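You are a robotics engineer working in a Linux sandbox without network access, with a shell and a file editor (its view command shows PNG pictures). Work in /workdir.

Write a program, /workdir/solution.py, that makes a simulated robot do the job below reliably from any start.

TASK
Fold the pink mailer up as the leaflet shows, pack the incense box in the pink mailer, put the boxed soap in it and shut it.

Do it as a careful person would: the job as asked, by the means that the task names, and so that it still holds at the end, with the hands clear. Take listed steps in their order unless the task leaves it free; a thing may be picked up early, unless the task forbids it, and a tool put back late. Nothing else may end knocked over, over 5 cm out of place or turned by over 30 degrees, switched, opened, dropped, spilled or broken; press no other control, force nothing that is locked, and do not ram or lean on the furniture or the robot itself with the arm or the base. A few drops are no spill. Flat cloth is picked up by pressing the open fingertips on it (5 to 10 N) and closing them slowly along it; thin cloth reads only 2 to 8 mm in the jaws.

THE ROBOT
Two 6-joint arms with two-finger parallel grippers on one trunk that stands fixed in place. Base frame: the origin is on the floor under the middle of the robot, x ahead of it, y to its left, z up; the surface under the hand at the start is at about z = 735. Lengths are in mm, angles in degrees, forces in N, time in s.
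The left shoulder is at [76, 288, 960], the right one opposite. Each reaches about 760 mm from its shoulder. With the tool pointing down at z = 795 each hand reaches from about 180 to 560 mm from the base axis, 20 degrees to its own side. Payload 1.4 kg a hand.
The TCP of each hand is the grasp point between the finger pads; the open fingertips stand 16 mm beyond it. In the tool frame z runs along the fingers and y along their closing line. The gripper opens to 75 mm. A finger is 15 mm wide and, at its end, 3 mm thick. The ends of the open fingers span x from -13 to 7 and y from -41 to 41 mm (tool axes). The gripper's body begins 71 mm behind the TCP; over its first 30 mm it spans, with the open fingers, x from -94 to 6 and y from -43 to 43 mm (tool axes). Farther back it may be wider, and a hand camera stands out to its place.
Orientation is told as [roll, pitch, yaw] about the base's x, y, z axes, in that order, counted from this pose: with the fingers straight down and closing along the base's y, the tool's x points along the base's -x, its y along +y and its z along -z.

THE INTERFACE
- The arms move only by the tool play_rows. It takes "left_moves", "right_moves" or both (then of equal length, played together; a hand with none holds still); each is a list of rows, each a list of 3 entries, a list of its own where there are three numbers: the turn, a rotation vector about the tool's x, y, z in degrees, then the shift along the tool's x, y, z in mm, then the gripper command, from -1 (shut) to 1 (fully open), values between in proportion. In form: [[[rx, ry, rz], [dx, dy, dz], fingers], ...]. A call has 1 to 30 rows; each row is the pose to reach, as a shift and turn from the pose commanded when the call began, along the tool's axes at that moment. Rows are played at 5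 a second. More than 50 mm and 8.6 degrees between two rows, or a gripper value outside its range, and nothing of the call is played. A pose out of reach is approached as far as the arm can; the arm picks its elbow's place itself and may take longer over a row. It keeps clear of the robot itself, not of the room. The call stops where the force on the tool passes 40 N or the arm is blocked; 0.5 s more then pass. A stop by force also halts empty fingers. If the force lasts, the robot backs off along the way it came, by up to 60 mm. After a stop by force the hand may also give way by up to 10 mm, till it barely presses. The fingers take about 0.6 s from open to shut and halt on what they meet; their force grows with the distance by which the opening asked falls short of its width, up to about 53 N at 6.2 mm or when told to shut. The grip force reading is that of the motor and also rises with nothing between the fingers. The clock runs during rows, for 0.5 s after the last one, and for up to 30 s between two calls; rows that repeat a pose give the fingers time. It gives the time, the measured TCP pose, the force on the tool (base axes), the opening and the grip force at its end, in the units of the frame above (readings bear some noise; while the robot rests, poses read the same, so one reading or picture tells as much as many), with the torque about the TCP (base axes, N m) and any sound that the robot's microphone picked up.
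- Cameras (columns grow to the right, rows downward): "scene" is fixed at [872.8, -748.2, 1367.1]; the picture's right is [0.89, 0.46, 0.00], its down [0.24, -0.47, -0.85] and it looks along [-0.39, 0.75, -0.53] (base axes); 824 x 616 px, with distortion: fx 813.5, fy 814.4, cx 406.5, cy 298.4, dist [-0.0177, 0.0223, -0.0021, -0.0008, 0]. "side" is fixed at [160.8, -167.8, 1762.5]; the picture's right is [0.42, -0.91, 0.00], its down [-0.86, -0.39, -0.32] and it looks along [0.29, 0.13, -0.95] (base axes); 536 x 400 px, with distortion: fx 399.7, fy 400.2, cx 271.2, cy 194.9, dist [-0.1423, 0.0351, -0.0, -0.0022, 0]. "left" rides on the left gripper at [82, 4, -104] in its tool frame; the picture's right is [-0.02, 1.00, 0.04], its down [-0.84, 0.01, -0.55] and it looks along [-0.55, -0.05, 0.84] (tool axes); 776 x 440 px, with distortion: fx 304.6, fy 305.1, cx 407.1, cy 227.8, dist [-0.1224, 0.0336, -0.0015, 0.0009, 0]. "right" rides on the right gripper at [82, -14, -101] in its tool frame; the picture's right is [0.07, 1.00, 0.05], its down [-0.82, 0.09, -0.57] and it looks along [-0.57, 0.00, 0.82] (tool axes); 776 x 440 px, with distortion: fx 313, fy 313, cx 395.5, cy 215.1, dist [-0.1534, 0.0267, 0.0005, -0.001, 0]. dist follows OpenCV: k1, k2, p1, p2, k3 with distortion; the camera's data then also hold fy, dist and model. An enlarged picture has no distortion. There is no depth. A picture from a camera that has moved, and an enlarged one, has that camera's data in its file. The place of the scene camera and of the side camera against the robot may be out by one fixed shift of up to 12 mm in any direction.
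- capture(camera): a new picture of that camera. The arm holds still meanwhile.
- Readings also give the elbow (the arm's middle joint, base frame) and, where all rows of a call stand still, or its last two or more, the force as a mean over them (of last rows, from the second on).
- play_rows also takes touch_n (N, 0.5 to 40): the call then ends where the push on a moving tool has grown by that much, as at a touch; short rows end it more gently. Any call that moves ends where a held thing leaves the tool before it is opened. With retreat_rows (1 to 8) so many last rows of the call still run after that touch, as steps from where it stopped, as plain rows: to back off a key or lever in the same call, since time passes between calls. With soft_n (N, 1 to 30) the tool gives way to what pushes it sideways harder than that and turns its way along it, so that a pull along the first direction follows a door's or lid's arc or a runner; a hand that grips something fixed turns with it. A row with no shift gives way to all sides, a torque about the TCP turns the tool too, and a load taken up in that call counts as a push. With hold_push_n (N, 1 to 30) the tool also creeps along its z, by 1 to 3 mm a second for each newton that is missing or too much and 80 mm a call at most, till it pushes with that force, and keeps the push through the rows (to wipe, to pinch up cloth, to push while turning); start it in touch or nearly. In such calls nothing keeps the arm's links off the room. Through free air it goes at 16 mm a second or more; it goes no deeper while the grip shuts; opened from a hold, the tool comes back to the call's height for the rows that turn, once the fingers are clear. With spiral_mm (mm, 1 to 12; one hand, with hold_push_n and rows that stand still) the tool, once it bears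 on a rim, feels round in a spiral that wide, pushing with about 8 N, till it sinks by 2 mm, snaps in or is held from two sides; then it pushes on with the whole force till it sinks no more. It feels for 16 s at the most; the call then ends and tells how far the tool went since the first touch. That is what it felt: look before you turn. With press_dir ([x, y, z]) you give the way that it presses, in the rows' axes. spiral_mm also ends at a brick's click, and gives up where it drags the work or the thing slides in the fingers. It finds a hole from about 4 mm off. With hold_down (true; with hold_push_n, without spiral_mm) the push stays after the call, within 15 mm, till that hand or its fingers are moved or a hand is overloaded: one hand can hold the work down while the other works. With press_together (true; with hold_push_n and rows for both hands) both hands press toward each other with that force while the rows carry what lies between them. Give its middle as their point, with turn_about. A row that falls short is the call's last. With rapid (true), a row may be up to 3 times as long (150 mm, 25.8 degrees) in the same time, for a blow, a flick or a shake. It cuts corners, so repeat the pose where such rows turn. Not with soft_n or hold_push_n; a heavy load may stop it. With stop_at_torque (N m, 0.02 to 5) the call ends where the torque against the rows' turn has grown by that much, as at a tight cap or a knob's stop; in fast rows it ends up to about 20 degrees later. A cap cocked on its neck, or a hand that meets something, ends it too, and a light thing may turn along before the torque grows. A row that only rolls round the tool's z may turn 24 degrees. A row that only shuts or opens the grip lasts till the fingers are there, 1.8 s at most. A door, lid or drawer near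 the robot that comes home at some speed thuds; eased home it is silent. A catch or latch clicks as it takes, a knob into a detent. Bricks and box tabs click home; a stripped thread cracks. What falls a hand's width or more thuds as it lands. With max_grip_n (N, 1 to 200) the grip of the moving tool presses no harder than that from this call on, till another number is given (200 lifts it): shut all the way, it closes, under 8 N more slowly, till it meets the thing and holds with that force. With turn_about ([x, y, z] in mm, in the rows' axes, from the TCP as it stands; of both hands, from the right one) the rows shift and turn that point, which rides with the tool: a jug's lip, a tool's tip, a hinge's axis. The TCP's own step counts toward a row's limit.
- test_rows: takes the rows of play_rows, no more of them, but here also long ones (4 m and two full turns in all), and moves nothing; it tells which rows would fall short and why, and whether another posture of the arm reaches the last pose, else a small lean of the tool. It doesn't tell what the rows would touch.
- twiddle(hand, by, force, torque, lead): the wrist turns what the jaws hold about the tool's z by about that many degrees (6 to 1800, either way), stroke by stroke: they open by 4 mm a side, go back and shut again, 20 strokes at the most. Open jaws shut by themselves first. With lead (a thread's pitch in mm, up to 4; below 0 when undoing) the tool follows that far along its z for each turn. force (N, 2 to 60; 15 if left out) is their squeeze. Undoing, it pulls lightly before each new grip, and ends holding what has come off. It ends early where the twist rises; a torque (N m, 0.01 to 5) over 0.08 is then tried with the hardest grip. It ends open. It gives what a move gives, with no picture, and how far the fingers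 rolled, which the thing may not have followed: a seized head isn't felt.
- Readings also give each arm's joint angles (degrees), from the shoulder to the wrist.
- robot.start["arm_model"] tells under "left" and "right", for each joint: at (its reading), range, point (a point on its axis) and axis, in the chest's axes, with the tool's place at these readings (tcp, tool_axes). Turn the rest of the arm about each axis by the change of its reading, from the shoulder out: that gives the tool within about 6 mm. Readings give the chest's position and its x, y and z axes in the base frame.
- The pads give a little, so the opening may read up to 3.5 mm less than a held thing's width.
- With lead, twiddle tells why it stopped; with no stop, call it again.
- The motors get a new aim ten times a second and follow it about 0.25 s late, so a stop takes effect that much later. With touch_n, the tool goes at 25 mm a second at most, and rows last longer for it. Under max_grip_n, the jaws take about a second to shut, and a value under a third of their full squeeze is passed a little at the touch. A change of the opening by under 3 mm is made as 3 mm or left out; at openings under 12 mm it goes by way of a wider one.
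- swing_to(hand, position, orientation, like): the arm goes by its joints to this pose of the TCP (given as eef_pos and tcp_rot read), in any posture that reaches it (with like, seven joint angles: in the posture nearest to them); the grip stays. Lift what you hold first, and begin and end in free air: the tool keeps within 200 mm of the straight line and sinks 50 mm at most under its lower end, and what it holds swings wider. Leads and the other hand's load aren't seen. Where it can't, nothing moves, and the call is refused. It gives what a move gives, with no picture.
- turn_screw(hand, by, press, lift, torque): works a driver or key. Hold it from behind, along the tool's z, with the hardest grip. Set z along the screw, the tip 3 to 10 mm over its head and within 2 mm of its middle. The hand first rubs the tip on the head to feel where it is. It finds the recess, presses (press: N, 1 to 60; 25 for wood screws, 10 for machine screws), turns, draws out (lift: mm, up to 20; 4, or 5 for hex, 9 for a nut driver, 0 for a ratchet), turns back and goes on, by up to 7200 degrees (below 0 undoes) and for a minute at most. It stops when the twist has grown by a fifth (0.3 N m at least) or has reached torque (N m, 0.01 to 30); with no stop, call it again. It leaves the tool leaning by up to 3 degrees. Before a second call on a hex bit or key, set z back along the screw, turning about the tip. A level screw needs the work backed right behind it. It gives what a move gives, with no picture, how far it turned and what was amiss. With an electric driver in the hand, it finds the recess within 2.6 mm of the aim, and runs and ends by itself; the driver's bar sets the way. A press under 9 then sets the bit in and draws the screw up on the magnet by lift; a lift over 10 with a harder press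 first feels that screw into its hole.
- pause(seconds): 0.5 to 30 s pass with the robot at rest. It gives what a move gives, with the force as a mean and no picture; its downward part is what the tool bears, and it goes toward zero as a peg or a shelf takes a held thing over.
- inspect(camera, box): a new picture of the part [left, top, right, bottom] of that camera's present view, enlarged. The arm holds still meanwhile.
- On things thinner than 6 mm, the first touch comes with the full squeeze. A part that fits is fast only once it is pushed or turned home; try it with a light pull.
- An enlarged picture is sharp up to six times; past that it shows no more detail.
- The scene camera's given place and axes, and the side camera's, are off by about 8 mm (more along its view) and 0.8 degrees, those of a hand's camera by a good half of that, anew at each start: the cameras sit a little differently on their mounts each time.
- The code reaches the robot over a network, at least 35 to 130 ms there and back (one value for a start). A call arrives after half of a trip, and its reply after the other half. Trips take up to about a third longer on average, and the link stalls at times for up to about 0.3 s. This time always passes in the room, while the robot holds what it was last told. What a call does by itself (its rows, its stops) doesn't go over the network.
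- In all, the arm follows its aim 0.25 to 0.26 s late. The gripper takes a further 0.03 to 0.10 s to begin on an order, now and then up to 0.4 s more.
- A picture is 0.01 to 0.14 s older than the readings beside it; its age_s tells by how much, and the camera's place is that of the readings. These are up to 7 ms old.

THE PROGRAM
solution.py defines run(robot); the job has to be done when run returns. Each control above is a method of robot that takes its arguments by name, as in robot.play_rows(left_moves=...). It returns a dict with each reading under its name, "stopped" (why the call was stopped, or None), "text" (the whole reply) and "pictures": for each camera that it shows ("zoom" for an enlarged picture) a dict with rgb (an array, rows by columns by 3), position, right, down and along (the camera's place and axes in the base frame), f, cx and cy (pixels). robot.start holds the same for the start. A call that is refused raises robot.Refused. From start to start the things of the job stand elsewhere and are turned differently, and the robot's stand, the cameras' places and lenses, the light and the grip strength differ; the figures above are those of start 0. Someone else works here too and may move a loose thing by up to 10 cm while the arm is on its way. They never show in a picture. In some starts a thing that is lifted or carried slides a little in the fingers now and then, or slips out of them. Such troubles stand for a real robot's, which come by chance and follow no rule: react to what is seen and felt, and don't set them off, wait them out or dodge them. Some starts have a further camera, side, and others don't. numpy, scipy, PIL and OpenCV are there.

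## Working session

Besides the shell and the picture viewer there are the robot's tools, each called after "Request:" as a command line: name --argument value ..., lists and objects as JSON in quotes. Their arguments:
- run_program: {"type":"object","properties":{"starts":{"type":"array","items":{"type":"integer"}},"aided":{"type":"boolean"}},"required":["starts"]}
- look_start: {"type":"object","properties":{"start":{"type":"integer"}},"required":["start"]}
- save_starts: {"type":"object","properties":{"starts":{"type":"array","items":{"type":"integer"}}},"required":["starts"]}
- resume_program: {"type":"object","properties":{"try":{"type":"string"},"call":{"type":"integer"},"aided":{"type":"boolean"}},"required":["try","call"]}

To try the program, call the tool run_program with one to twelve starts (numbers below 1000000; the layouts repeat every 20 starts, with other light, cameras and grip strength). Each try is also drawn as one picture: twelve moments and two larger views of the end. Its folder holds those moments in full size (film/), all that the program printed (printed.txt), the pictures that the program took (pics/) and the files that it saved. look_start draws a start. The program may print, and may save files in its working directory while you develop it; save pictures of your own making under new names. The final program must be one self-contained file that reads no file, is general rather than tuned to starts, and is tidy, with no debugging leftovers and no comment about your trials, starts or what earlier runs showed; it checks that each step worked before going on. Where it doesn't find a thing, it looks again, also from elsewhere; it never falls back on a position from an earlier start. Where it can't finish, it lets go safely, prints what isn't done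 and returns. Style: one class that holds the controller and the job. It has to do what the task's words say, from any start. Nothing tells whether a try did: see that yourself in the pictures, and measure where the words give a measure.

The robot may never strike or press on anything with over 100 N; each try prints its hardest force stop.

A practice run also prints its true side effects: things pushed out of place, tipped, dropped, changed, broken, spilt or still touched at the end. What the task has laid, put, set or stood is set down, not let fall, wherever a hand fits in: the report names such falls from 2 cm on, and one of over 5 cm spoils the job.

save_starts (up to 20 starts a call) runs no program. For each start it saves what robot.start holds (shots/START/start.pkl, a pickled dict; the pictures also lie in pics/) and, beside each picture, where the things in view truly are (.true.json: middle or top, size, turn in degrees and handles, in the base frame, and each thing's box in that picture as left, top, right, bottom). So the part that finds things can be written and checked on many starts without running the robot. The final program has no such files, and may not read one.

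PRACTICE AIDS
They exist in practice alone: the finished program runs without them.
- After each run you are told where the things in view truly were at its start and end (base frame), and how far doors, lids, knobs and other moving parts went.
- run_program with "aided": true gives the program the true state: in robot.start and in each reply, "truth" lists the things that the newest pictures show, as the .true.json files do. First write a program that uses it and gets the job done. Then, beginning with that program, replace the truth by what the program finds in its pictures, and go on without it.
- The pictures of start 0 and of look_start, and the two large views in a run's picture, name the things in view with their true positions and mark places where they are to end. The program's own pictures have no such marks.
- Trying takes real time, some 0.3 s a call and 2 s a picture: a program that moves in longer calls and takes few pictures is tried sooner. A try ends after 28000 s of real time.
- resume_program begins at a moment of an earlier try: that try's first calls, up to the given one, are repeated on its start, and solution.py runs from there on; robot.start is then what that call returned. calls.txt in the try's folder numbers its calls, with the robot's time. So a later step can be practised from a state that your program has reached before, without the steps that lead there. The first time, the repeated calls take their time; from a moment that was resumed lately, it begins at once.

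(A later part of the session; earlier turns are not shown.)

View /tmp/a.png

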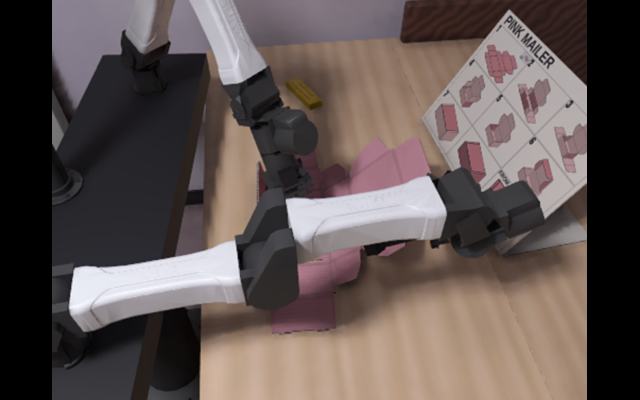

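```bash
cd /workdir; wc -l dev/p*.py dev/harness.py; cat dev/p4_job.py
```

```text
  213 dev/p1_geom.py
  286 dev/p2_vision.py
  325 dev/p3_ctrl.py
  729 dev/p4_job.py
  119 dev/harness.py
 1672 total
    # ------------------------------------------------------------ stops on the mailer

    def at(self, hand, place, yaw=0.0, lean=(0, 0), opening=0.0, push=(0, 0, 0), finger=0):
        """A stop in the mailer's frame, given for the right hand and mirrored for the left.

        At yaw 0 the gripper's nose points to the lid. With finger, place is that of one finger's end.
        """
        s = SIDE[hand]
        pose = hand_pose(np.multiply(place, (s, 1, 1)), 90 + s * yaw, (s * lean[0], lean[1]))
        offset = s * finger * opening / 2
        return stop(self.mailer @ pose @ frame((0, -offset, 0)), opening,
                    self.mailer[:3, :3] @ np.multiply(push, (s, 1, 1)), offset)

    def on_panel(self, hand, name, folds, place, yaw=0.0, lean=(0, 0), opening=0.0, push=(0, 0, 0), finger=0):
        """Like at(), with place and push given on the flat blank and carried along by the folds."""
        pose = panel_pose(sided("right", name), {sided("right", crease): angle for crease, angle in folds.items()})
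        return self.at(hand, carry(pose, place), yaw, lean, opening, pose[:3, :3] @ push, finger)

    def lag(self, hand):
        """How far the hand stands from its goal, in the mailer's axes as at() takes them."""
        return (self.where(hand) - self.arms[hand].goal)[:3, 3] @ self.mailer[:3, :3] * (SIDE[hand], 1, 1)

    def rise(self, hand, height=110.0):
        """Lets go of any push and lifts the hand straight up to a height."""
        goal = self.arms[hand].goal
        self.go(hand, [stop(goal), stop(frame((0, 0, max(0, height - goal[2, 3]))) @ goal)], 25)

    def approach(self, hand, point, height=110.0, within=1.5):
        """Goes over a stop at a safe height, sets the jaws there, and comes down to it."""
        above = stop(frame((0, 0, max(0, height - point.pose[2, 3]))) @ point.pose, point.opening)
        self.go(hand, above, 35, 200)
        self.go(hand, above)
        self.go(hand, point)
        self.settle(hand, within=within)

    def stand_by(self, hand):
        self.rise(hand)
        self.go(hand, stop(hand_pose((self.mailer[0, 3] - 35, -SIDE[hand] * 240, 125), SIDE[hand] * 30), 0), 35)

    def hold(self, hand, u, v, yaw=0.0, lean=(25, 0), force=24.0):
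        """Presses the mailer down on the table."""
        def spot(z, push=0.0):
            return self.at(hand, (u, v, z), yaw, lean, 0, (0, 0, -push))

        self.rise(hand)
        self.go(hand, [spot(110), spot(12)])
        self.go(hand, [spot(CARD), spot(0, force)], 6)

    def back_off(self):
        """Lets go of the mailer and draws the hands out along their fingers, the upper one first."""
        for hand in sorted(HANDS, key=lambda hand: -self.arms[hand].goal[2, 3]):
            goal, opening = self.arms[hand].goal, min(OPENING, self.width(hand) + 26) if self.width(hand) > 1 else 0
            with suppress(RuntimeError, self.robot.Refused):
                self.go(hand, [stop(goal, opening)] * 4 + [stop(goal @ frame((0, 0, -80)))], 12, 200)
                self.rise(hand)

    # ------------------------------------------------------------ looking

    def look(self, hands, spans=(), reach=12):
        """Finds the mailer's place and the named folds anew, from the fixed cameras and those of some hands."""
        extent = np.concatenate([carry(self.mailer @ panel_pose(name, self.folds), panel.outline) for name, panel in PANELS.items()])
        views = [new_view(*self.zoom(camera, np.r_[extent - 25, extent + 25])) for camera in self.fixed]
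        views += [new_view(self.capture(hand), self.camera_pose(hand)) for hand in hands]
        state = dict(self.folds, x=self.mailer[0, 3], y=self.mailer[1, 3], yaw=heading(self.mailer))
        found = [self.fit(views, state, dict(spans), reach)]
        if not fits(views, found[0]):
            found.append(self.fit(views, state, dict(spans), 120))
        self.folds = max(found, key=partial(merit, views))
        self.mailer = on_table(*(self.folds.pop(key) for key in ("x", "y", "yaw")))

    def survey(self, spans=(), reach=12, hands=HANDS):
        """Looks at the mailer from above its sides."""
        for hand in hands:
            self.rise(hand)
        middle = on_table(*np.clip([*self.mailer[:2, 3], wrapped(heading(self.mailer) + 90) * 0.7], (370, -30, -22), (420, 30, 22)))
        self.move(40, 200, **{hand: [stop(middle @ hand_pose((-60, -s * 160, 170), s * 25, (-10, -s * 30)), OPENING)] * 2
                              for hand, s in SIDE.items() if hand in hands})
        self.look(hands, spans, reach)

    # ------------------------------------------------------------ the items

    def sightings(self, name):
        """Places where an item may lie: where it was left, then wherever a camera shows it."""
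        yield self.places.pop(name, None)
        for spot in [None, (400, 360, 200), (480, 200, 230), (300, 480, 150)]:
            if spot:
                self.move(40, **{hand: stop(hand_pose(np.multiply(spot, (1, -s, 1)), s * 20, (10, 0)), OPENING)
                                 for hand, s in SIDE.items()})
            for camera in (*HANDS, *self.fixed):
                yield self.see_item(camera, name)

    def see_item(self, camera, name):
        return find_item(self.capture(camera), self.camera_pose(camera), ITEMS[name])

    def at_item(self, hand, place, z, opening=OPENING):
        """A stop astride an item, whichever way round suits the wrist."""
        x, y, _ = place[:3, 3]
        easy = np.degrees(np.arctan2(y + SIDE[hand] * 288, x - 76)) + SIDE[hand] * 15
        return stop(hand_pose((x, y, z), easy + wrapped(heading(place) - easy, 180)), opening)

    def pick(self, name):
        """Finds an item and closes the nearer hand on it; gives that hand."""
        for place in self.sightings(name):
            if place is None:
                continue
            hand = self.carriers.get(name, "left" if place[1, 3] > self.mailer[1, 3] else "right")
            for _ in range(5):
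                self.rise(hand)
                self.approach(hand, stop(self.at_item(hand, place, 70).pose @ frame(axes=turn((0, 15, 0))), OPENING), within=3)
                guess, place = place, self.see_item(hand, name)
                if place is None:
                    break
                if np.linalg.norm((place - guess)[:2, 3]) < 30:
                    self.approach(hand, self.at_item(hand, place, 7), 35, 1.0)
                    self.jaws(hand, 0, ITEM_GRIP)
                    self.tell("gripped")
                    if self.holds(hand, name):
                        return hand
            self.rise(hand, 200)
        raise RuntimeError(f"the {name} could not be found and picked up")

    def holds(self, hand, name):
        return abs(self.width(hand) - ITEMS[name].size[1]) < 5

    def lay_aside(self, hand, name):
        """Sets the held item down at the hand's side of the table."""
        s, goal = SIDE[hand], frame((0, 0, 8)) @ self.arms[hand].goal
        taken = any(s * place[1, 3] < 0 for place in self.places.values())
        place = on_table(390 + 100 * taken, -s * 425, s * 60 if s * heading(goal @ frame(axes=DOWN)) > 0 else 0)
        self.go(hand, [stop(goal)] + [self.at_item(hand, place, z, 0) for z in (goal[2, 3], 15)], 15)
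        self.go(hand, self.at_item(hand, place, 6, 0), 4)
        arrived = self.holds(hand, name)
        self.tell("aside")
        self.jaws(hand, OPENING)
        self.rise(hand)
        require(arrived, f"the {name} slipped out of the hand")
        self.places[name], self.carriers[name] = place, hand

    def set_aside(self, name):
        """Moves an item out of the room that the folding needs, keeping it just above the table."""
        self.lay_aside(self.pick(name), name)

    # ------------------------------------------------------------ folding

    def fork_front(self, hand):
        """Bends the front wall up: one finger presses behind its crease, the other lifts its edge.

        The flat wall is held by the fingertip's very end, so the first stroke is short.
        """
        def tip(z, lean, force=0.0, width=None):
            point = self.at(hand, (-25, -51, z), 90, (0, lean), width or OPENING, (0, 0.2 * force if width else 0, -force), -1)
            point.opening -= 14 if width else 0
            return point

        flat = self.folds["front"] < 3
        self.go(hand, tip(13, -4.5))
        self.settle(hand, within=1.0)
        self.go(hand, [tip(4, -4.5), tip(1, -4.5, 24)], 4)
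        self.go(hand, tip(1, -4.5, 24, OPENING - 5), 4, 15 if flat else 12)
        self.jaws(hand, OPENING - 19, None)
        width, angle = self.width(hand), 24 if flat else 41
        self.tell("squeezed")
        self.go(hand, [tip(1, 0, 24, width), tip(1, 20, 22, width)], 3)
        self.tell("half")
        self.go(hand, tip(1, angle, 22 if flat else 15, width), 3, 15 if flat else 9)
        self.tell("forked")
        self.robot.pause(seconds=3)
        self.go(hand, [tip(1, angle, 13)] * 3 + [tip(40, 22), tip(110, 0)])

    def loosen_front(self, hand):
        """Forks the front wall till it stays up far enough to be pinched."""
        for _ in range(10):
            self.rise(hand)
            self.go(hand, self.at(hand, (-25, -51, 110), 90, opening=OPENING), grip=200)
            self.look([hand], {"front": (0, 60)})
            if self.folds["front"] > 26:
                return
            try:
                self.fork_front(hand)
            except RuntimeError:
                self.jaws(hand, OPENING)
        raise RuntimeError("the front wall could not be lifted")

    def at_front(self, hand, v, z, opening, force=0.0, lean=(0, 0)):
        """A stop astride the front wall, told by the end of the inner finger."""
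        return self.at(hand, (30, v, z), 90, np.add(lean, self.pinch_lean), opening, (0, 0, -force), -1)

    def astride_front(self, hand, angle, room):
        """A stop with the front wall, at an angle, between the inner finger's end and the outer finger."""
        height = self.pinch_height
        return self.at_front(hand, -56 + room / 7 - height * cos(angle), height * sin(angle) + 2 * cos(angle),
                             min(74, room + (63 - height) * cos(angle)))

    def take_front(self, hand, lean=(0, 0), height=9):
        """Closes the hand on the front wall, which sets the wall upright."""
        self.pinch_lean, self.pinch_height = lean, height
        angle = self.folds["front"]
        if angle < 42:
            self.draw_up_front(hand)
        else:
            self.approach(hand, self.astride_front(hand, angle, 28), 82, 1.0)
            self.go(hand, [self.astride_front(hand, a, 8) for a in np.linspace(angle, 90, 3 + int(abs(90 - angle) / 4))], 2.5, 30)
        self.go(hand, self.astride_front(hand, 90, 8), 2)
        self.jaws(hand, 0, 30)
        self.tell("pinched")
        require(1 < self.width(hand) < 5 and abs(self.lag(hand)[2]) < 10, "the front wall could not be pinched")
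        self.folds["front"] = 90

    def draw_up_front(self, hand):
        """Closes the jaws on a low front wall, with the inner finger holding the floor down."""
        self.approach(hand, self.at_front(hand, -52, 18, 74), 82, 1.0)
        self.go(hand, [self.at_front(hand, -53, 7, 74), self.at_front(hand, -53, 4, 74, 17)], 4)
        for _ in range(10):
            if self.width(hand) < 24:
                break
            point = self.at_front(hand, -54, 4, self.width(hand) - 10, 17)
            point.opening -= 4
            self.go(hand, point, 2.5, 20)

    def leave_front(self, hand, rest):
        """Lets the front wall spring back to its rest angle and lifts the hand off."""
        opening, z = min(74, 26 + 63 * cos(rest)), self.arms[hand].goal[2, 3] + 1
        self.go(hand, self.at_front(hand, -50, z, opening), 4, 200)
        self.jaws(hand, opening)
        self.go(hand, self.at_front(hand, -50, 82, opening))
        self.folds["front"] = rest

    def slide_mailer(self, hand, goal):
        """With the front wall in the hand, slides the mailer to a new place."""
        grasp = frame((SIDE[hand] * 30, -59, 0))
        begin, way = self.mailer @ grasp, []
        for t in np.linspace(0, 1, 9)[1:]:
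            self.mailer = nudged(begin, np.repeat([t * t, t], 3) * difference(goal @ grasp, begin)) @ inverse(grasp)
            way.append(self.at_front(hand, -57, self.pinch_height - 1, 0))
        self.go(hand, way, 10)
        self.settle(hand, within=2)

    def centre_blank(self):
        """Draws the flat blank along with a fingertip till its front wall lies between the hands."""
        for _ in range(8):
            self.survey(reach=30)
            shift = (290 + 62 * self.mailer[0, 0] ** 2, 0, 0) - carry(self.mailer, (0, -90, 0))
            if -18 < shift[0] < 12 and abs(shift[1]) < 45:
                break
            way = shift / np.linalg.norm(shift)
            shift = way * min(1.15 * np.linalg.norm(shift), 130)
            middle = carry(self.mailer, (0, 15, 1))
            hand = "left" if middle[1] + shift[1] / 2 > 0 else "right"
            spot = hand_pose(middle, SIDE[hand] * 75, 6 * way[:2])
            self.park(OTHER[hand])
            self.approach(hand, stop(frame((0, 0, 12)) @ spot, 0))
            self.go(hand, stop(spot, 0, (0, 0, -8)), 4)
            self.go(hand, stop(frame(shift) @ spot, 0, 4 * way - (0, 0, 8)), 8)
            self.settle(hand, within=6, rounds=2)
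            self.tell("dragged")
            self.rise(hand)
            self.mailer = frame(0.8 * shift) @ self.mailer

    def front_hand(self, goal):
        """The hand that reaches the front wall best, both as the mailer lies and at a goal."""
        return "right" if wrapped(heading(self.mailer) + 90) + 1.5 * (heading(goal) + 90) < 0 else "left"

    def raise_front(self):
        """Gets the front wall up and slides the blank by it to the middle, the lid away from the robot."""
        self.centre_blank()
        goal = on_table(350, 0, -90)
        hand = self.front_hand(goal)
        self.park(OTHER[hand])
        self.loosen_front(hand)
        self.take_front(hand)
        self.slide_mailer(hand, goal)
        self.leave_front(hand, 48)
        self.survey({"front": (0, 80)}, 21)
        require(self.folds["front"] > 35 and self.lies_at(goal, 20), "the mailer did not follow the hand")

    def lies_at(self, goal, within):
        return np.all(np.abs(difference(goal, self.mailer)) < np.repeat([within, within / 2], 3))

    def crease_front(self):
        """Bends the front wall far inwards; the pinch is high, or the fingertip would wedge in the crease."""
        def bent(lean, force):
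            return self.at_front("left", -59 + 20 * sin(lean), 2 + 20 * cos(lean), 0, force, (0, lean))

        self.folds["front"] = max(42, self.folds["front"])
        self.take_front("left", (28, 0), 22)
        self.go("left", [bent(lean, 3) for lean in (0, 20, 40, 53)], 4)
< truncated lines 294-446 >
...                         (224.5 - 16 * cos(slant) + out, np.interp(outer, (30, 85), (-20, 25)), -16 * sin(slant)), 0,
                             (lean, np.interp(outer, (0, 85), (-10, -47))), opening,
                             (-1.2 * push * sin(slant), 0, push), 1)

    def lift_side(self, hand):
        other = OTHER[hand]
        self.approach(hand, self.under_side(hand, 3, 3, 3, out=32))
        self.go(other, self.at_side(other, 9, 0, 0, 7), 3)
        self.tell("tilted")
        self.go(hand, self.under_side(hand, 3, 3, 3, out=-2), 5)
        self.go(other, self.at_side(other, 7, 0, 8, -1), 3)
        self.tell("down")
        for way in [(18, 9, 8, 1.2), (40, 6, 6, 1), (65, 6, 6, 1), (89, 7, 7, 1, 45)]:
            self.go(hand, self.under_side(hand, *way), 7)
            self.tell(str(way[:3]))

    def lock_side(self, hand):
        """Rolls the side's end over the ears and squeezes the two walls together till both tabs have clicked."""
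        def deep(u, z, opening, force=0.0):
            return self.at(hand, (u, 25, z), 0, (0, -47), opening, (0, 0, -force))

        for way in [(91, 20, 16, 2, 40, 64), (91, 46, 15, 2, 32, 66)]:
            self.go(hand, self.under_side(hand, *way), 7)
            self.tell(str(way[:3]))
        rolling = [self.astride(hand, *way) for way in [(0, 26, 99), (15, 22, 96), (35, 18, 95), (55, 10, 95)]]
        for point in rolling:
            self.go(hand, point, 4, 10)
            self.tell("rolling")
        self.clicks = 0
        for _ in range(3):
            self.go(hand, deep(78, 16, 38), 3)
            self.settle(hand, within=3)
            self.tell("low")
            self.go(hand, [deep(*way) for way in [(81, 17, 28), (85, 18, 19), (89, 18, 10), (90, 18, 0)] for _ in range(3)], 3, 30)
            self.tell("squeezed")
            for force in (0, 12, 22):
                self.go(hand, [deep(88, 15, opening, force) for opening in (0, 12, 12, 12, 0, 0)], 3)
                self.tell("eased")
                if self.clicks >= 2:
                    self.folds.update({f"{hand} {name}": 90 for name in ("outer", "top", "inner", "front ear", "back ear")})
                    self.go(hand, [deep(89, 18, 30)] * 2)
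                    return
        self.go(hand, [deep(78, 16, 38)] + rolling[::-1], 4)
        raise RuntimeError(f"the {hand} side's tabs did not click")

    def leave_side(self, hand):
        self.go(hand, [self.at_side(hand, 12, 32)] * 3 + [self.at_side(hand, 85, 32, v=-12)], grip=200)
        self.stand_by(hand)

    def fold_right_side(self):
        """Ends with both hands still on the mailer, to keep its walls upright for the other side."""
        self.square_walls("right")
        for wall in ("back", "front"):
            self.fold_ear("right", wall, 84)
        self.straighten_lid("right")
        self.stand_by("right")
        self.lift_side("right")
        self.lock_side("right")

    def fold_left_side(self):
        holding = self.arms["right"].goal[2, 3] < 40
        self.approach("right", self.at_side("right", 11, 30), 0 if holding else 110, 2)
        self.go("right", [self.at_side("right", 9, 0)] * 5, 4, 30)
        if holding:
            self.leave_side("left")
        self.survey(hands=["left"])
        self.stand_by("left")
        self.lift_side("left")
        self.lock_side("left")
        for hand in HANDS:
            self.leave_side(hand)
        self.folds.update(front=89, back=89)
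        self.survey({"lid": (-4, 20)})

    # ------------------------------------------------------------ packing

    def place_mailer(self, goal, within=10, height=9):
        """Slides the mailer to a place by its front wall, unless it lies there."""
        if not self.lies_at(goal, within):
            hand, rest = self.front_hand(goal), self.folds["front"]
            self.rise(OTHER[hand])
            self.park(OTHER[hand])
            self.take_front(hand, (25, 0), height)
            self.slide_mailer(hand, goal)
            self.leave_front(hand, rest)
            self.survey({"lid": (-4, 20)})
            require(self.lies_at(goal, 25), "the mailer did not follow the hand")

    def over_floor(self, hand):
        return self.at(hand, (6, -20, 90), 90)

    def lies_inside(self, hand, name):
        self.approach(hand, self.over_floor(hand))
        place = self.see_item(hand, name)
        return place is not None and np.all(np.abs(carry(inverse(self.mailer), place[:3, 3])[:2]) < (60, 48))

    def put_in(self, hand, name, v, lean):
        """Fetches an item and lays it across the floor with its middle at v."""
        def spot(z, opening=0.0):
            return self.at(hand, (6, v, z), 90, (0, lean), opening)

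        def bring(way, speed):
            self.go(hand, way, speed)
            require(self.holds(hand, name), f"the {name} slipped out of the hand")

        self.park(*HANDS)
        self.pick(name)
        near, raised = (stop(hand_pose((300, -SIDE[hand] * y, z), SIDE[hand] * 85)) for y, z in [(260, 22), (140, 90)])
        try:
            self.rise(hand, 20)
            bring(near, 18)
            self.look(HANDS)
            bring([raised, self.at(hand, (90, -25, 90), 90), self.over_floor(hand)], 18)
            bring(spot(35), 10)
            self.settle(hand, within=1)
            bring(spot(9), 4)
            self.snap("down")
            require(self.lag(hand)[2] < 25, f"the {name} does not go down to the floor")
        except RuntimeError:
            if self.holds(hand, name):
                self.rise(hand, 90)
                self.lay_aside(hand, name)
            raise
        opening = ITEMS[name].size[1] + 5
        self.go(hand, [spot(10, opening)] * 3 + [spot(40, opening)], 10, 200)

    def push_back(self, hand):
        """Pushes what lies on the floor towards the back wall, where the open hand doesn't fit."""
        self.go(hand, [self.at(hand, (6, -30, z), 90) for z in (40, 40, 40, 11)], 10)
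        self.go(hand, self.at(hand, (6, 8, 11), 90, (10, -18), 0, (0, 0.5, 0)), 4)
        self.tell("pushed")
        self.go(hand, self.at(hand, (6, -2, 14), 90, (10, -15)))

    def pack(self, name):
        """Packs an item; the mailer is turned first, so that the wrist clears the lid."""
        hand, first = self.carriers[name], name == "incense box"
        self.place_mailer(on_table(415, 0, -90 - SIDE[hand] * 40), height=PACKED_PINCH)
        if name in self.places or not self.lies_inside(hand, name):
            self.put_in(hand, name, *((4, -4) if first else (-17, 0)))
        if first:
            self.push_back(hand)
        self.go(hand, self.over_floor(hand))
        self.note("inside", self.lies_inside(hand, name), self.true_items())
        self.go(hand, self.at(hand, (100, -45, 100), 70))
        self.survey({"lid": (-4, 20)})

    # ------------------------------------------------------------ shutting

    def fold_wing(self, hand):
        """Folds a wing in; a short first sweep breaks its crease."""
        def tip(angle, push=0.0, gap=3.0):
            folds = dict(back=self.folds["back"], lid=self.folds["lid"] + 2 * push * cos(angle), wing=angle)
            return self.on_panel(hand, "wing", folds, (124, 176, -gap), -90, (38, np.interp(angle, (30, 100), (0, -17))),
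                                 0, (0, 0, push))

        name = f"{hand} wing"
        if self.folds[name] >= 86:
            return
        self.place_mailer(on_table(415, 0, -90), height=PACKED_PINCH)
        self.take_front(OTHER[hand], (36, 0), PACKED_PINCH)
        for more in (0, 0, 5, 10):
            if self.folds[name] < 86:
                self.sweep(hand, tip, name, more + (85 if self.folds[name] < 15 else 166), 2.2)
                self.survey({"lid": (-4, 20), name: (0, 110)}, hands=[hand])
        self.leave_front(OTHER[hand], 89)
        self.survey({"lid": (-4, 20)})
        require(self.folds[name] > 83, f"the {name} does not stay folded")

    def at_tuck(self, lid, tuck, opening=0.0, out=0.0, push=(0, 0, 0)):
        """A stop of the right hand astride the tuck flap."""
        point = self.on_panel("right", "tuck", dict(back=90), (48 + out, 262 + 0.8 * out, CARD / 2), 90, (50, 0), opening)
        upright, folded = (self.mailer @ panel_pose("tuck", dict(back=90, lid=k * lid, tuck=k * tuck)) for k in (0, 1))
        return stop(folded @ inverse(upright) @ point.pose, opening, self.mailer[:3, :3] @ push)

    def fold_tuck(self):
        """Twists the tuck flap forward while the left hand backs the mailer."""
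        def behind(gap, push=0.0):
            return self.at("left", (3, 67 + gap, 38), 0, (65, 7), 0, (0, -push, 0))

        lid = self.folds["lid"]
        way = [self.at("left", (190, 60, 110), 0, (35, 0)), self.at("left", (130, 95, 50), 0, (65, 7)), behind(25), behind(12)]
        self.move(30, 200, left=way, right=[self.at_tuck(lid, 0, 40, 90), self.at_tuck(lid, 0, 40, 45)])
        self.settle(*HANDS, within=1.5)
        self.move(10, 40, left=behind(0), right=[self.at_tuck(lid, 0, 40)] + [self.at_tuck(lid, 0)] * 5)
        self.tell("pinched")
        self.move(5, left=behind(0, 0.5), right=[self.at_tuck(lid - 3, a - lid, push=(0, 1.2, -2)) for a in (25, 50, 90)])
        self.robot.pause(seconds=4)
        self.tell("twisted")
        self.move(8, left=behind(0), right=[self.at_tuck(lid + 2, 46, opening) for opening in (0, 30, 30, 30)])
        self.move(left=way[::-1], right=self.at_tuck(lid + 2, 46, 30, 70))
        self.folds["tuck"] = 45
        self.survey({"lid": (-4, 24), "tuck": (0, 70)})
        require(self.folds["tuck"] >= 35, "the tuck flap does not stay folded")

    def over_hinge(self, lid, press=0.0, brace=0.0, gap=0.0):
        """A stop of the left hand with one finger behind the back wall and the other on the lid."""
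        pose = panel_pose("lid", dict(back=90, lid=lid))
        front = carry(pose, (0, 182, -4 - gap))
        _, run, drop = (0, 62 + gap, 54 + gap / 2) - front
        return self.at("left", front, 90, (50, -np.degrees(np.arctan2(drop, run))), min(OPENING, np.hypot(run, drop)),
                       press * pose[:3, 2] - (0, brace, 0), 1)

    def on_tuck(self, lid, tuck, push=0.0, drag=0.0, gap=2.5):
        return self.on_panel("right", "tuck", dict(back=90, lid=lid, tuck=tuck), (4, 276, -gap), 80, (25, -24), 0, (0, drag, push))

    def lower_lid(self):
        """Brings the lid half down with a fingertip on the tuck flap."""
        lid, tuck = self.folds["lid"], self.folds["tuck"]
        self.go("right", [self.at("right", (100, -60, 235), 80, (40, -35)), self.on_tuck(lid, tuck, gap=25)], 25, 200)
        self.settle("right", within=1.5)
        for lower, bend, push in [(0, 0, 0), (12, 5, 1.3), (21, 18, 2.3), (34, 22, 2.3), (60, 24, 2.3)]:
            self.go("right", self.on_tuck(min(lid + lower, max(lid, 50)), tuck + bend, push), 5)
            self.tell("lower")
        self.folds.update(lid=max(lid, 45), tuck=tuck + 33)
        self.look(["left"], {"lid": (-4, 94), "tuck": (0, 116)})
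        require(self.folds["lid"] > 36, "the lid does not come down")

    def tuck_in(self):
        """The left hand steadies the lid while the right one bends the tuck flap in behind the front wall."""
        half = max(self.folds["lid"], 50)
        self.go("left", [self.at("left", (150, 60, 150), 70, (45, 20), 75)] + [self.over_hinge(half, gap=gap) for gap in (30, 8)], 25, 200)
        self.settle("left", within=1)
        self.go("left", [self.over_hinge(half, 0.5)] * 3, 4)
        self.tell("over")
        for tuck in (85, 100):
            self.move(4, right=self.on_tuck(half, tuck, 3.6), left=self.over_hinge(half, 0.5, 1.3))
            self.tell("t%d" % tuck)
        self.settle(*HANDS, within=1, rounds=2)
        for lid in np.linspace(half + 3, 67, 3):
            self.move(3, right=self.on_tuck(lid, 112, 3.6, 0.5), left=self.over_hinge(lid, 1.5, 1.3))
            self.settle(*HANDS, within=1, rounds=2)
            self.snap("l%d" % lid, ("right",))
        self.move(3, right=self.on_tuck(67, 100, gap=6), left=self.over_hinge(72, 4))
        self.go("right", [self.on_tuck(67, 100, gap=18), self.at("right", (150, -90, 95), 40, (26, -20))], 15)

    def shut_lid(self):
        if self.folds["lid"] < 20:
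            for hand in HANDS:
                self.fold_wing(hand)
            self.place_mailer(on_table(420, 0, -71), height=PACKED_PINCH)
            if self.folds["tuck"] < 35:
                self.fold_tuck()
        self.lower_lid()
        self.tuck_in()
        self.go("left", [self.over_hinge(*way) for way in [(80, 4), (88, 5), (90, 10)]], 3)
        self.robot.pause(seconds=4)
        self.tell("pressed")
        self.rise("left", 150)
        self.robot.pause(seconds=3)
        self.folds.update(lid=90, tuck=90)
        self.survey({"lid": (-4, 94)})
        require(self.folds["lid"] > 85, "the lid does not stay shut")

    # ------------------------------------------------------------ the whole job

    def attempt(self, title, step, loose):
        """Does a step; after a failure it backs off, looks at the loose folds anew and tries again."""
        for again in range(4):
            try:
                if again:
                    self.back_off()
                    self.survey(dict.fromkeys(loose, (-4, 110)), 30)
                step()
                return True
            except (RuntimeError, self.robot.Refused) as trouble:
                print(f"{title}: {trouble}")
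                self.failed(title, trouble)
        return False

    def run(self):
        def sides(hand, *names):
            return ["front", "back", "lid"] + [f"{hand} {name}" for name in names]

        steps = [("finding the mailer", self.calibrate, []),
                 *((f"moving the {name} aside", partial(self.set_aside, name), []) for name in ITEMS),
                 ("raising the front wall", self.raise_front, ["front"]),
                 ("creasing the front wall", self.crease_front, ["front"]),
                 ("folding the back wall", self.fold_back, ["back", "front", "lid"]),
                 ("folding the left ears", self.fold_left_ears, sides("left", "back ear", "front ear")),
                 ("folding the right side", self.fold_right_side, sides("right", "outer", "top", "inner", "back ear", "front ear")),
                 ("folding the left side", self.fold_left_side, sides("left", "outer", "top", "inner")),
                 *((f"packing the {name}", partial(self.pack, name), ["lid"]) for name in ITEMS),
                 *((f"folding the {hand} wing", partial(self.fold_wing, hand), ["lid", f"{hand} wing"]) for hand in HANDS),
                 ("shutting the lid", self.shut_lid, ["lid", "tuck", "left wing", "right wing"])]
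        while steps and self.attempt(*steps[0]):
            del steps[0]
        if steps:
            self.back_off()
            print("Not done: " + ", ".join(title for title, *_ in steps))
        with suppress(RuntimeError, self.robot.Refused):
            self.park(*HANDS)
```

```bash
cd /workdir; cat dev/p3_ctrl.py
```

```text
# ---------------------------------------------------------------- the job

def hand_pose(position, yaw=0.0, lean=(0.0, 0.0)):
    """Fingers down at a position, the gripper's nose towards yaw, its body leaning by (x, y)."""
    forward, aside, _ = np.array([*lean, 0]) @ turn((0, 0, yaw))
    return frame(position, turn((0, 0, yaw)) @ turn((-aside, 0, 0)) @ turn((0, forward, 0)) @ DOWN)


def stop(pose, opening=None, push=(0, 0, 0), offset=0.0):
    """A point of a hand's way: pose, opening, and the force to press with, offset along the jaws."""
    return SimpleNamespace(pose=pose, opening=opening, push=np.array(push, float), offset=offset)


def require(condition, trouble):
    if not condition:
        raise RuntimeError(trouble)


class Packer:
    """Controls the two arms and does the job."""

    def __init__(self, robot):
        self.robot = robot
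        self.reading = robot.start
        self.chest = frame(robot.start["chest position"])
        self.levelling = LEVELLING
        self.arms = {hand: self.new_arm(hand) for hand in HANDS}
        self.fixed = {name: frame((0, 0, -735)) @ told_pose(picture)
                      for name, picture in robot.start["pictures"].items() if name not in HANDS}
        self.lenses = dict(robot.start["pictures"])
        self.mailer, self.folds, self.clicks = on_table(400, 0, -90), dict.fromkeys(PANELS, 0.0), 0
        self.places, self.carriers = {}, {}
        self.pinch_lean, self.pinch_height = (0, 0), 9
        for hand in HANDS:
            self.adopt_reading(hand)

    # ------------------------------------------------------------ where the arms are

    def new_arm(self, hand):
        told = self.reading["arm_model"][hand]
        model = SimpleNamespace(tool=frame(told["tcp"], Rotation.from_matrix(np.transpose(told["tool_axes"])).as_matrix()),
                                **{key: np.array(told[key], float)[JOINTS] for key in ("at", "range", "point", "axis")})
        camera = inverse(self.read_tcp(hand) @ FINGER_END) @ told_pose(self.reading["pictures"][hand])
        return SimpleNamespace(model=model, bracket=camera, camera=camera, offsets=np.zeros(6), give=GIVE, mount=np.zeros(3),
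                               trim=np.zeros(6), effort=np.zeros(6), way=np.zeros(6), opening=OPENING)

    def read_tcp(self, hand):
        axes = Rotation.from_euler("xyz", self.reading[hand + "_tcp_rot"], degrees=True).as_matrix()
        return frame(self.reading[hand + "_eef_pos"], axes @ DOWN)

    def read_angles(self, hand):
        """The joints' angles, sharpened by the finer position reading, less the first joint's play."""
        arm = self.arms[hand]
        angles = np.array(self.reading[hand + "_joint angles"])[JOINTS]
        tool, directions, points = chain(arm.model, angles)
        miss = difference(inverse(self.chest) @ self.read_tcp(hand), tool)[:3]
        angles += np.linalg.lstsq(jacobian(tool[:3, 3], directions, points)[:3], miss, rcond=None)[0]
        angles[0] -= 0.13 * arm.way[0]
        return angles

    def true_chain(self, hand, angles):
        """The hand's true pose in the table frame at these angles, and its Jacobian."""
        arm = self.arms[hand]
        sag = arm.give * weight_torques(*chain(arm.model, angles))
        tool, directions, points = chain(arm.model, angles + arm.offsets + sag)
        level = (frame(arm.mount + (0, 0, self.levelling[2] - 735)) @ about(np.array([400, 0, 735]), [*self.levelling[:2], 0])
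                 @ self.chest)
        pose = level @ tool @ FINGER_END
        return pose, jacobian(pose[:3, 3], directions @ level[:3, :3].T, carry(level, points))

    def where(self, hand):
        return self.true_chain(hand, self.read_angles(hand))[0]

    def angles_for(self, hand, pose, angles):
        """Joint angles for a pose; at a joint's end the hand's turn gives way before its place."""
        low, high = self.arms[hand].model.range.T + [[2, 2, 16, 3, 3, 2], [-2, -2, -2, -3, -3, -2]]
        weights = np.array([1, 1, 1, 0.4, 0.4, 0.4])
        angles = np.clip(angles, low, high)
        for _ in range(25):
            reached, slope = self.true_chain(hand, angles)
            miss, free = difference(pose, reached) * weights, np.ones(6)
            for _ in range(3):
                usable = slope * weights[:, None] * free
                step = np.linalg.solve(usable.T @ usable + 1e-3 * np.eye(6), usable.T @ miss)
                free[((angles <= low) & (step < 0)) | ((angles >= high) & (step > 0))] = 0
            angles = np.clip(angles + step / max(1, np.abs(step).max() / 10), low, high)
            if np.abs(step).max() < 0.05:
                break
        return angles, slope

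    def adopt_reading(self, hand):
        """Takes the hand's present pose for its goal."""
        arm = self.arms[hand]
        arm.angles = self.read_angles(hand)
        arm.command = self.command_for(hand, stop(self.where(hand), arm.opening))

    # ------------------------------------------------------------ moving

    def command_for(self, hand, point):
        """The TCP command that brings the soft, sticky arm to a point of its way."""
        arm = self.arms[hand]
        angles, slope = self.angles_for(hand, point.pose, arm.angles)
        arm.way = np.clip(arm.way + (angles - arm.angles) / 0.1, -1, 1)
        arm.angles, arm.goal, arm.opening, arm.push, arm.offset = angles, point.pose, point.opening, point.push, point.offset
        arm.effort = arm.effort * point.push.any()
        torque = np.cross(point.offset * point.pose[:3, 1], point.push)
        strain = (np.degrees(point.push @ slope[:3]) + torque @ slope[3:]) / 1000 / STIFFNESS
        lag = FRICTION_LAG + [0.13, 0, 0, 0, 0, 0]
        arm.aim = np.clip(angles + arm.trim + arm.effort + lag * arm.way + strain, *(arm.model.range.T + [[0.5], [-0.5]]))
        return self.chest @ chain(arm.model, arm.aim)[0]

    def move(self, speed=30.0, grip=None, **ways):
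        """Takes the hands through their stops together, at most speed mm a row; grip limits the squeeze."""
        ways = {hand: way if isinstance(way, list) else [way] for hand, way in ways.items()}
        commands = {hand: [] for hand in ways}
        for k in range(max(map(len, ways.values()))):
            legs = {}
            for hand, way in ways.items():
                arm, end = self.arms[hand], way[min(k, len(way) - 1)]
                legs[hand] = (stop(arm.goal, arm.opening, arm.push), end, difference(end.pose, arm.goal))
            count = 1 + int(max(max(np.linalg.norm(step[:3]) / speed, np.linalg.norm(step[3:]) / min(7, speed),
                                    (np.linalg.norm(end.push) - np.linalg.norm(begin.push)) / 3)
                                for begin, end, step in legs.values()))
            for hand, (begin, end, step) in legs.items():
                opening = begin.opening if end.opening is None else end.opening
                for t in np.arange(1, count + 1) / count:
                    point = stop(nudged(begin.pose, t * step), begin.opening + t * (opening - begin.opening),
                                 begin.push + t * (end.push - begin.push), end.offset)
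                    commands[hand].append((self.command_for(hand, point), point.opening))
        self.play(commands, {"max_grip_n": grip} if grip else {})

    def play(self, commands, options):
        """Plays TCP commands as rows."""
        queue, last = [], {hand: self.arms[hand].command for hand in commands}
        for entries in zip(*commands.values()):
            steps = {hand: difference(pose, last[hand]) for hand, (pose, _) in zip(commands, entries)}
            count = 1 + int(max(max(np.linalg.norm(s[:3]) / 48, np.linalg.norm(s[3:]) / 8) for s in steps.values()))
            for t in np.arange(1, count + 1) / count:
                queue.append({hand: (nudged(last[hand], t * steps[hand]), opening)
                              for hand, (_, opening) in zip(commands, entries)})
            last = {hand: pose for hand, (pose, _) in queue[-1].items()}
        while queue:
            rows = {hand + "_moves": [] for hand in commands}
            for hand in commands:
                back = inverse(self.arms[hand].command)
                for entry in queue[:20]:
                    self.arms[hand].command, opening = entry[hand]
                    step = back @ self.arms[hand].command
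                    rows[hand + "_moves"].append([turn_vector(step).tolist(), step[:3, 3].tolist(),
                                                  float(np.clip(2 * opening / OPENING - 1, -1, 1))])
            self.reading = self.robot.play_rows(**rows, **options)
            self.clicks += (self.reading.get("heard") or "").count("click")
            why = self.reading["stopped"] or ""
            if "left the tool" in why:
                done = int(re.search(r"row (\d+)", why)[1])
                self.resume(queue[done - 1])
                del queue[:done]
            elif why or any("out of reach" in key for key in self.reading):
                for hand in HANDS:
                    self.adopt_reading(hand)
                self.anchor()
                raise RuntimeError(why or "a pose is out of reach")
            else:
                del queue[:20]

    def go(self, hand, way, speed=30.0, grip=None):
        self.move(speed, grip, **{hand: way})

    def width(self, hand):
        return self.reading[hand + "_grip_width"]

    def jaws(self, hand, opening, grip=200):
        """Works the jaws where the hand stands, and waits till they have stopped."""
        arm, before = self.arms[hand], np.inf
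        for _ in range(12):
            self.go(hand, [stop(arm.goal, opening, arm.push, arm.offset)] * 2, grip=grip)
            if min(abs(self.width(hand) - before), abs(self.width(hand) - opening)) < 0.4:
                break
            before = self.width(hand)

    def settle(self, *hands, within=0.6, rounds=4):
        """Trims the commands till the hands stand at their goals; a pushing hand's trim lasts as long as its push."""
        for _ in range(rounds):
            ways = {}
            for hand in hands:
                arm = self.arms[hand]
                if np.linalg.norm(difference(arm.goal, self.where(hand))[:3]) > within:
                    short = np.clip(arm.angles - self.read_angles(hand), -2.5, 2.5)
                    short[np.abs(short) < 0.04] = 0
                    if arm.push.any():
                        arm.effort = np.clip(arm.effort + 0.9 * short, -MOST_EFFORT, MOST_EFFORT)
                    else:
                        arm.trim = np.clip(arm.trim + 0.9 * short, -MOST_TRIM, MOST_TRIM)
                    arm.way = np.where(short, np.sign(short), arm.way)
                    ways[hand] = [stop(arm.goal, None, arm.push, arm.offset)] * 2
            if not ways:
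                break
            self.move(**ways)

    def parking(self, hand):
        return hand_pose((300, -SIDE[hand] * 330, 200))

    def anchor(self):
        """Gives the measured poses as absolute commands, since a stop replaces the commands by unknown ones."""
        for _ in range(4):
            stopped = False
            for hand, arm in self.arms.items():
                arm.command = self.chest @ chain(arm.model, self.read_angles(hand) + arm.trim)[0]
                angles = Rotation.from_matrix(arm.command[:3, :3] @ DOWN).as_euler("xyz", degrees=True)
                with suppress(self.robot.Refused):
                    self.reading = self.robot.swing_to(hand=hand, position=arm.command[:3, 3].tolist(),
                                                       orientation=angles.tolist())
                    stopped = stopped or self.reading["stopped"]
            if not stopped:
                break

    def resume(self, row):
        """After a stop in this row, brings both hands' commands back to where they were."""
        wanted = {**{hand: (arm.command, arm.opening) for hand, arm in self.arms.items()}, **row}
        self.anchor()
        steps = {hand: difference(self.arms[hand].command, pose) for hand, (pose, _) in wanted.items()}
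        self.play({hand: [(nudged(pose, t * steps[hand]), opening) for t in (0.8, 0.6, 0.4, 0.2, 0)]
                   for hand, (pose, opening) in wanted.items()}, {})

    def park(self, *hands):
        self.move(45, **{hand: stop(self.parking(hand)) for hand in hands})

    # ------------------------------------------------------------ calibration on the flat blank

    def capture(self, camera):
        return self.robot.capture(camera=camera)["pictures"][camera]

    def camera_pose(self, camera):
        return self.where(camera) @ self.arms[camera].camera if camera in HANDS else self.fixed[camera]

    def zoom(self, camera, points):
        """An enlarged picture of some points from a fixed camera, and the turn of its view."""
        lens = self.lenses[camera]
        size = np.array(lens["rgb"].shape[1::-1])
        pixels = project(lens, self.fixed[camera], points)
        half = size * np.clip(np.max(np.ptp(pixels, axis=0) / size), 0.17, 0.98) / 2
        middle = np.clip((pixels.min(0) + pixels.max(0)) / 2, half, size - half)
        box = [int(v) for v in np.r_[middle - half, middle + half]]
        picture = self.robot.inspect(camera=camera, box=box)["pictures"]["zoom"]
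        return picture, self.fixed[camera] @ inverse(told_pose(lens)) @ told_pose(picture)

    def find_blank(self):
        """The flat blank's rough place, from the camera that shows it best."""
        self.move(45, 200, **{hand: stop(hand_pose((330, -s * 170, 200), s * 20, (0, -s * 20)), OPENING) for hand, s in SIDE.items()})
        self.anchor()
        found = [search_blank(self.capture(camera), self.camera_pose(camera)) for camera in (*HANDS, *self.fixed)]
        self.note("blank", [(round(float(a), 2), np.r_[b[:2, 3], heading(b)]) for a, b in found])
        self.mailer = max(found, key=lambda result: result[0])[1]
        self.park(*HANDS)

    def blank_view(self, hand):
        """The hand camera's pose in the blank's frame, with the joint angles and the picture."""
        picture, camera = self.capture(hand), self.camera_pose(hand)
        seen, agreeing = fit_flat_blank(picture, inverse(self.mailer) @ camera)
        if agreeing < 200:
            seen, agreeing = max((seen, agreeing), fit_flat_blank(picture, inverse(search_blank(picture, camera)[1]) @ camera),
                                 key=lambda fit: fit[1])
        return SimpleNamespace(hand=hand, angles=self.read_angles(hand), camera=seen, picture=picture, agreeing=agreeing)

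    def calibrate(self):
        """Finds the joints' errors, the cameras' places and the table from views of the flat blank."""
        self.find_blank()
        views, apexes = [], {}
        x, y = np.clip(self.mailer[:2, 3], (330, -50), (370, 50))
        for hand in HANDS:
            s = SIDE[hand]
            for dx, out, z, yaw, lean in [(-20, 70, 150, 0, (0, 0)), (20, 120, 70, -40, (-15, 0)),
                                          (-70, 20, 60, -10, (0, 30)), (40, -20, 70, 30, (-25, 20)),
                                          (0, 60, 60, 60, (5, 0)), (30, 150, 80, 100, (0, 25)),
                                          (-60, 90, 60, 50, (-25, 0))]:
                self.go(hand, stop(hand_pose((x + dx, y - s * out, z), s * yaw, (lean[0], -s * lean[1]))), 45)
                self.settle(hand, within=0, rounds=1)
                views.append(self.blank_view(hand))
            self.go(hand, [stop(frame((0, 0, 80)) @ self.arms[hand].goal), stop(self.parking(hand))], 45)
            light = np.mean([view.picture["rgb"].sum(2) for view in views if view.hand == hand], 0).astype(np.float32)
            guesses = project(self.lenses[hand], FINGER_END @ self.arms[hand].camera, APEXES)
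            apexes[hand] = [find_apex(light, guess) for guess in guesses]
        self.note("views", [view.agreeing for view in views], apexes)
        views = [view for view in views if view.agreeing > 130]
        require(all(sum(view.hand == hand for view in views) >= 4 for hand in HANDS), "the flat mailer is not seen well")
        self.fit_arms(views, apexes)
        for camera in list(self.fixed):
            self.fit_camera(camera)

    def fit_camera(self, camera):
        """Corrects a fixed camera's pose; one that doesn't show the blank is not used any more."""
        picture, view = self.zoom(camera, carry(self.mailer, edge_points(BLANK_EDGES, 20)[0] * 1.2))
        seen, agreeing = fit_flat_blank(picture, inverse(search_blank(picture, view)[1]) @ view, (15, 8, 5, 3, 3))
        shift, twist = np.linalg.norm(difference(self.mailer @ seen, view).reshape(2, 3), axis=1)
        self.note(camera, agreeing, shift, twist)
        self.fixed[camera] = self.mailer @ seen @ inverse(view) @ self.fixed[camera]
        if agreeing < 100 or shift > 50 or twist > 4:
            del self.fixed[camera]

    def fit_arms(self, views, apexes):
        """Sets the arms' errors and the blank's place to what explains the views and the fingertips' pixels best."""
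        def misses(x):
            self.levelling, self.mailer = x[:3], on_table(*x[3:6])
            result = []
            for hand, part in zip(HANDS, x[6:].reshape(2, 21)):
                arm = self.arms[hand]
                arm.offsets, arm.give, arm.camera = part[:6], part[6:12], nudged(arm.bracket, part[12:18])
                arm.mount = part[18:] + (4.1 * arm.offsets[3], 0, 0)
                pixels = project(self.lenses[hand], FINGER_END @ arm.camera, APEXES)
                result += [(pixel - apex) / 0.4 for pixel, apex in zip(pixels, apexes[hand]) if apex is not None]
            for view in views:
                seen = self.mailer @ view.camera @ inverse(self.arms[view.hand].camera)
                result.append(difference(seen, self.true_chain(view.hand, view.angles)[0]) / np.repeat([0.45, 0.12], 3))
            return np.concatenate(result)

        start = np.r_[LEVELLING, self.mailer[:2, 3], heading(self.mailer), np.tile(np.r_[[0] * 6, GIVE, [0] * 9], 2)]
        spread = np.r_[0.3, 0.5, 10, 50, 50, 10,
                       np.tile(np.repeat([0.5, 2.5, 0.06, 0.25, 4.5, 0.5, 3.0], 3), 2)]
        best = solve(misses, start, spread, 30.0, rounds=2)
        best = solve(misses, best, spread, 2.5, rounds=2, centre=start)
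        self.note("calibration", np.sqrt(np.mean(misses(best) ** 2)), best.round(2).tolist())
        if np.mean(misses(best) ** 2) > 3 or np.any(np.abs(best - start) > 4.5 * spread):
            misses(start)
            raise RuntimeError("the views of the flat mailer disagree")
```

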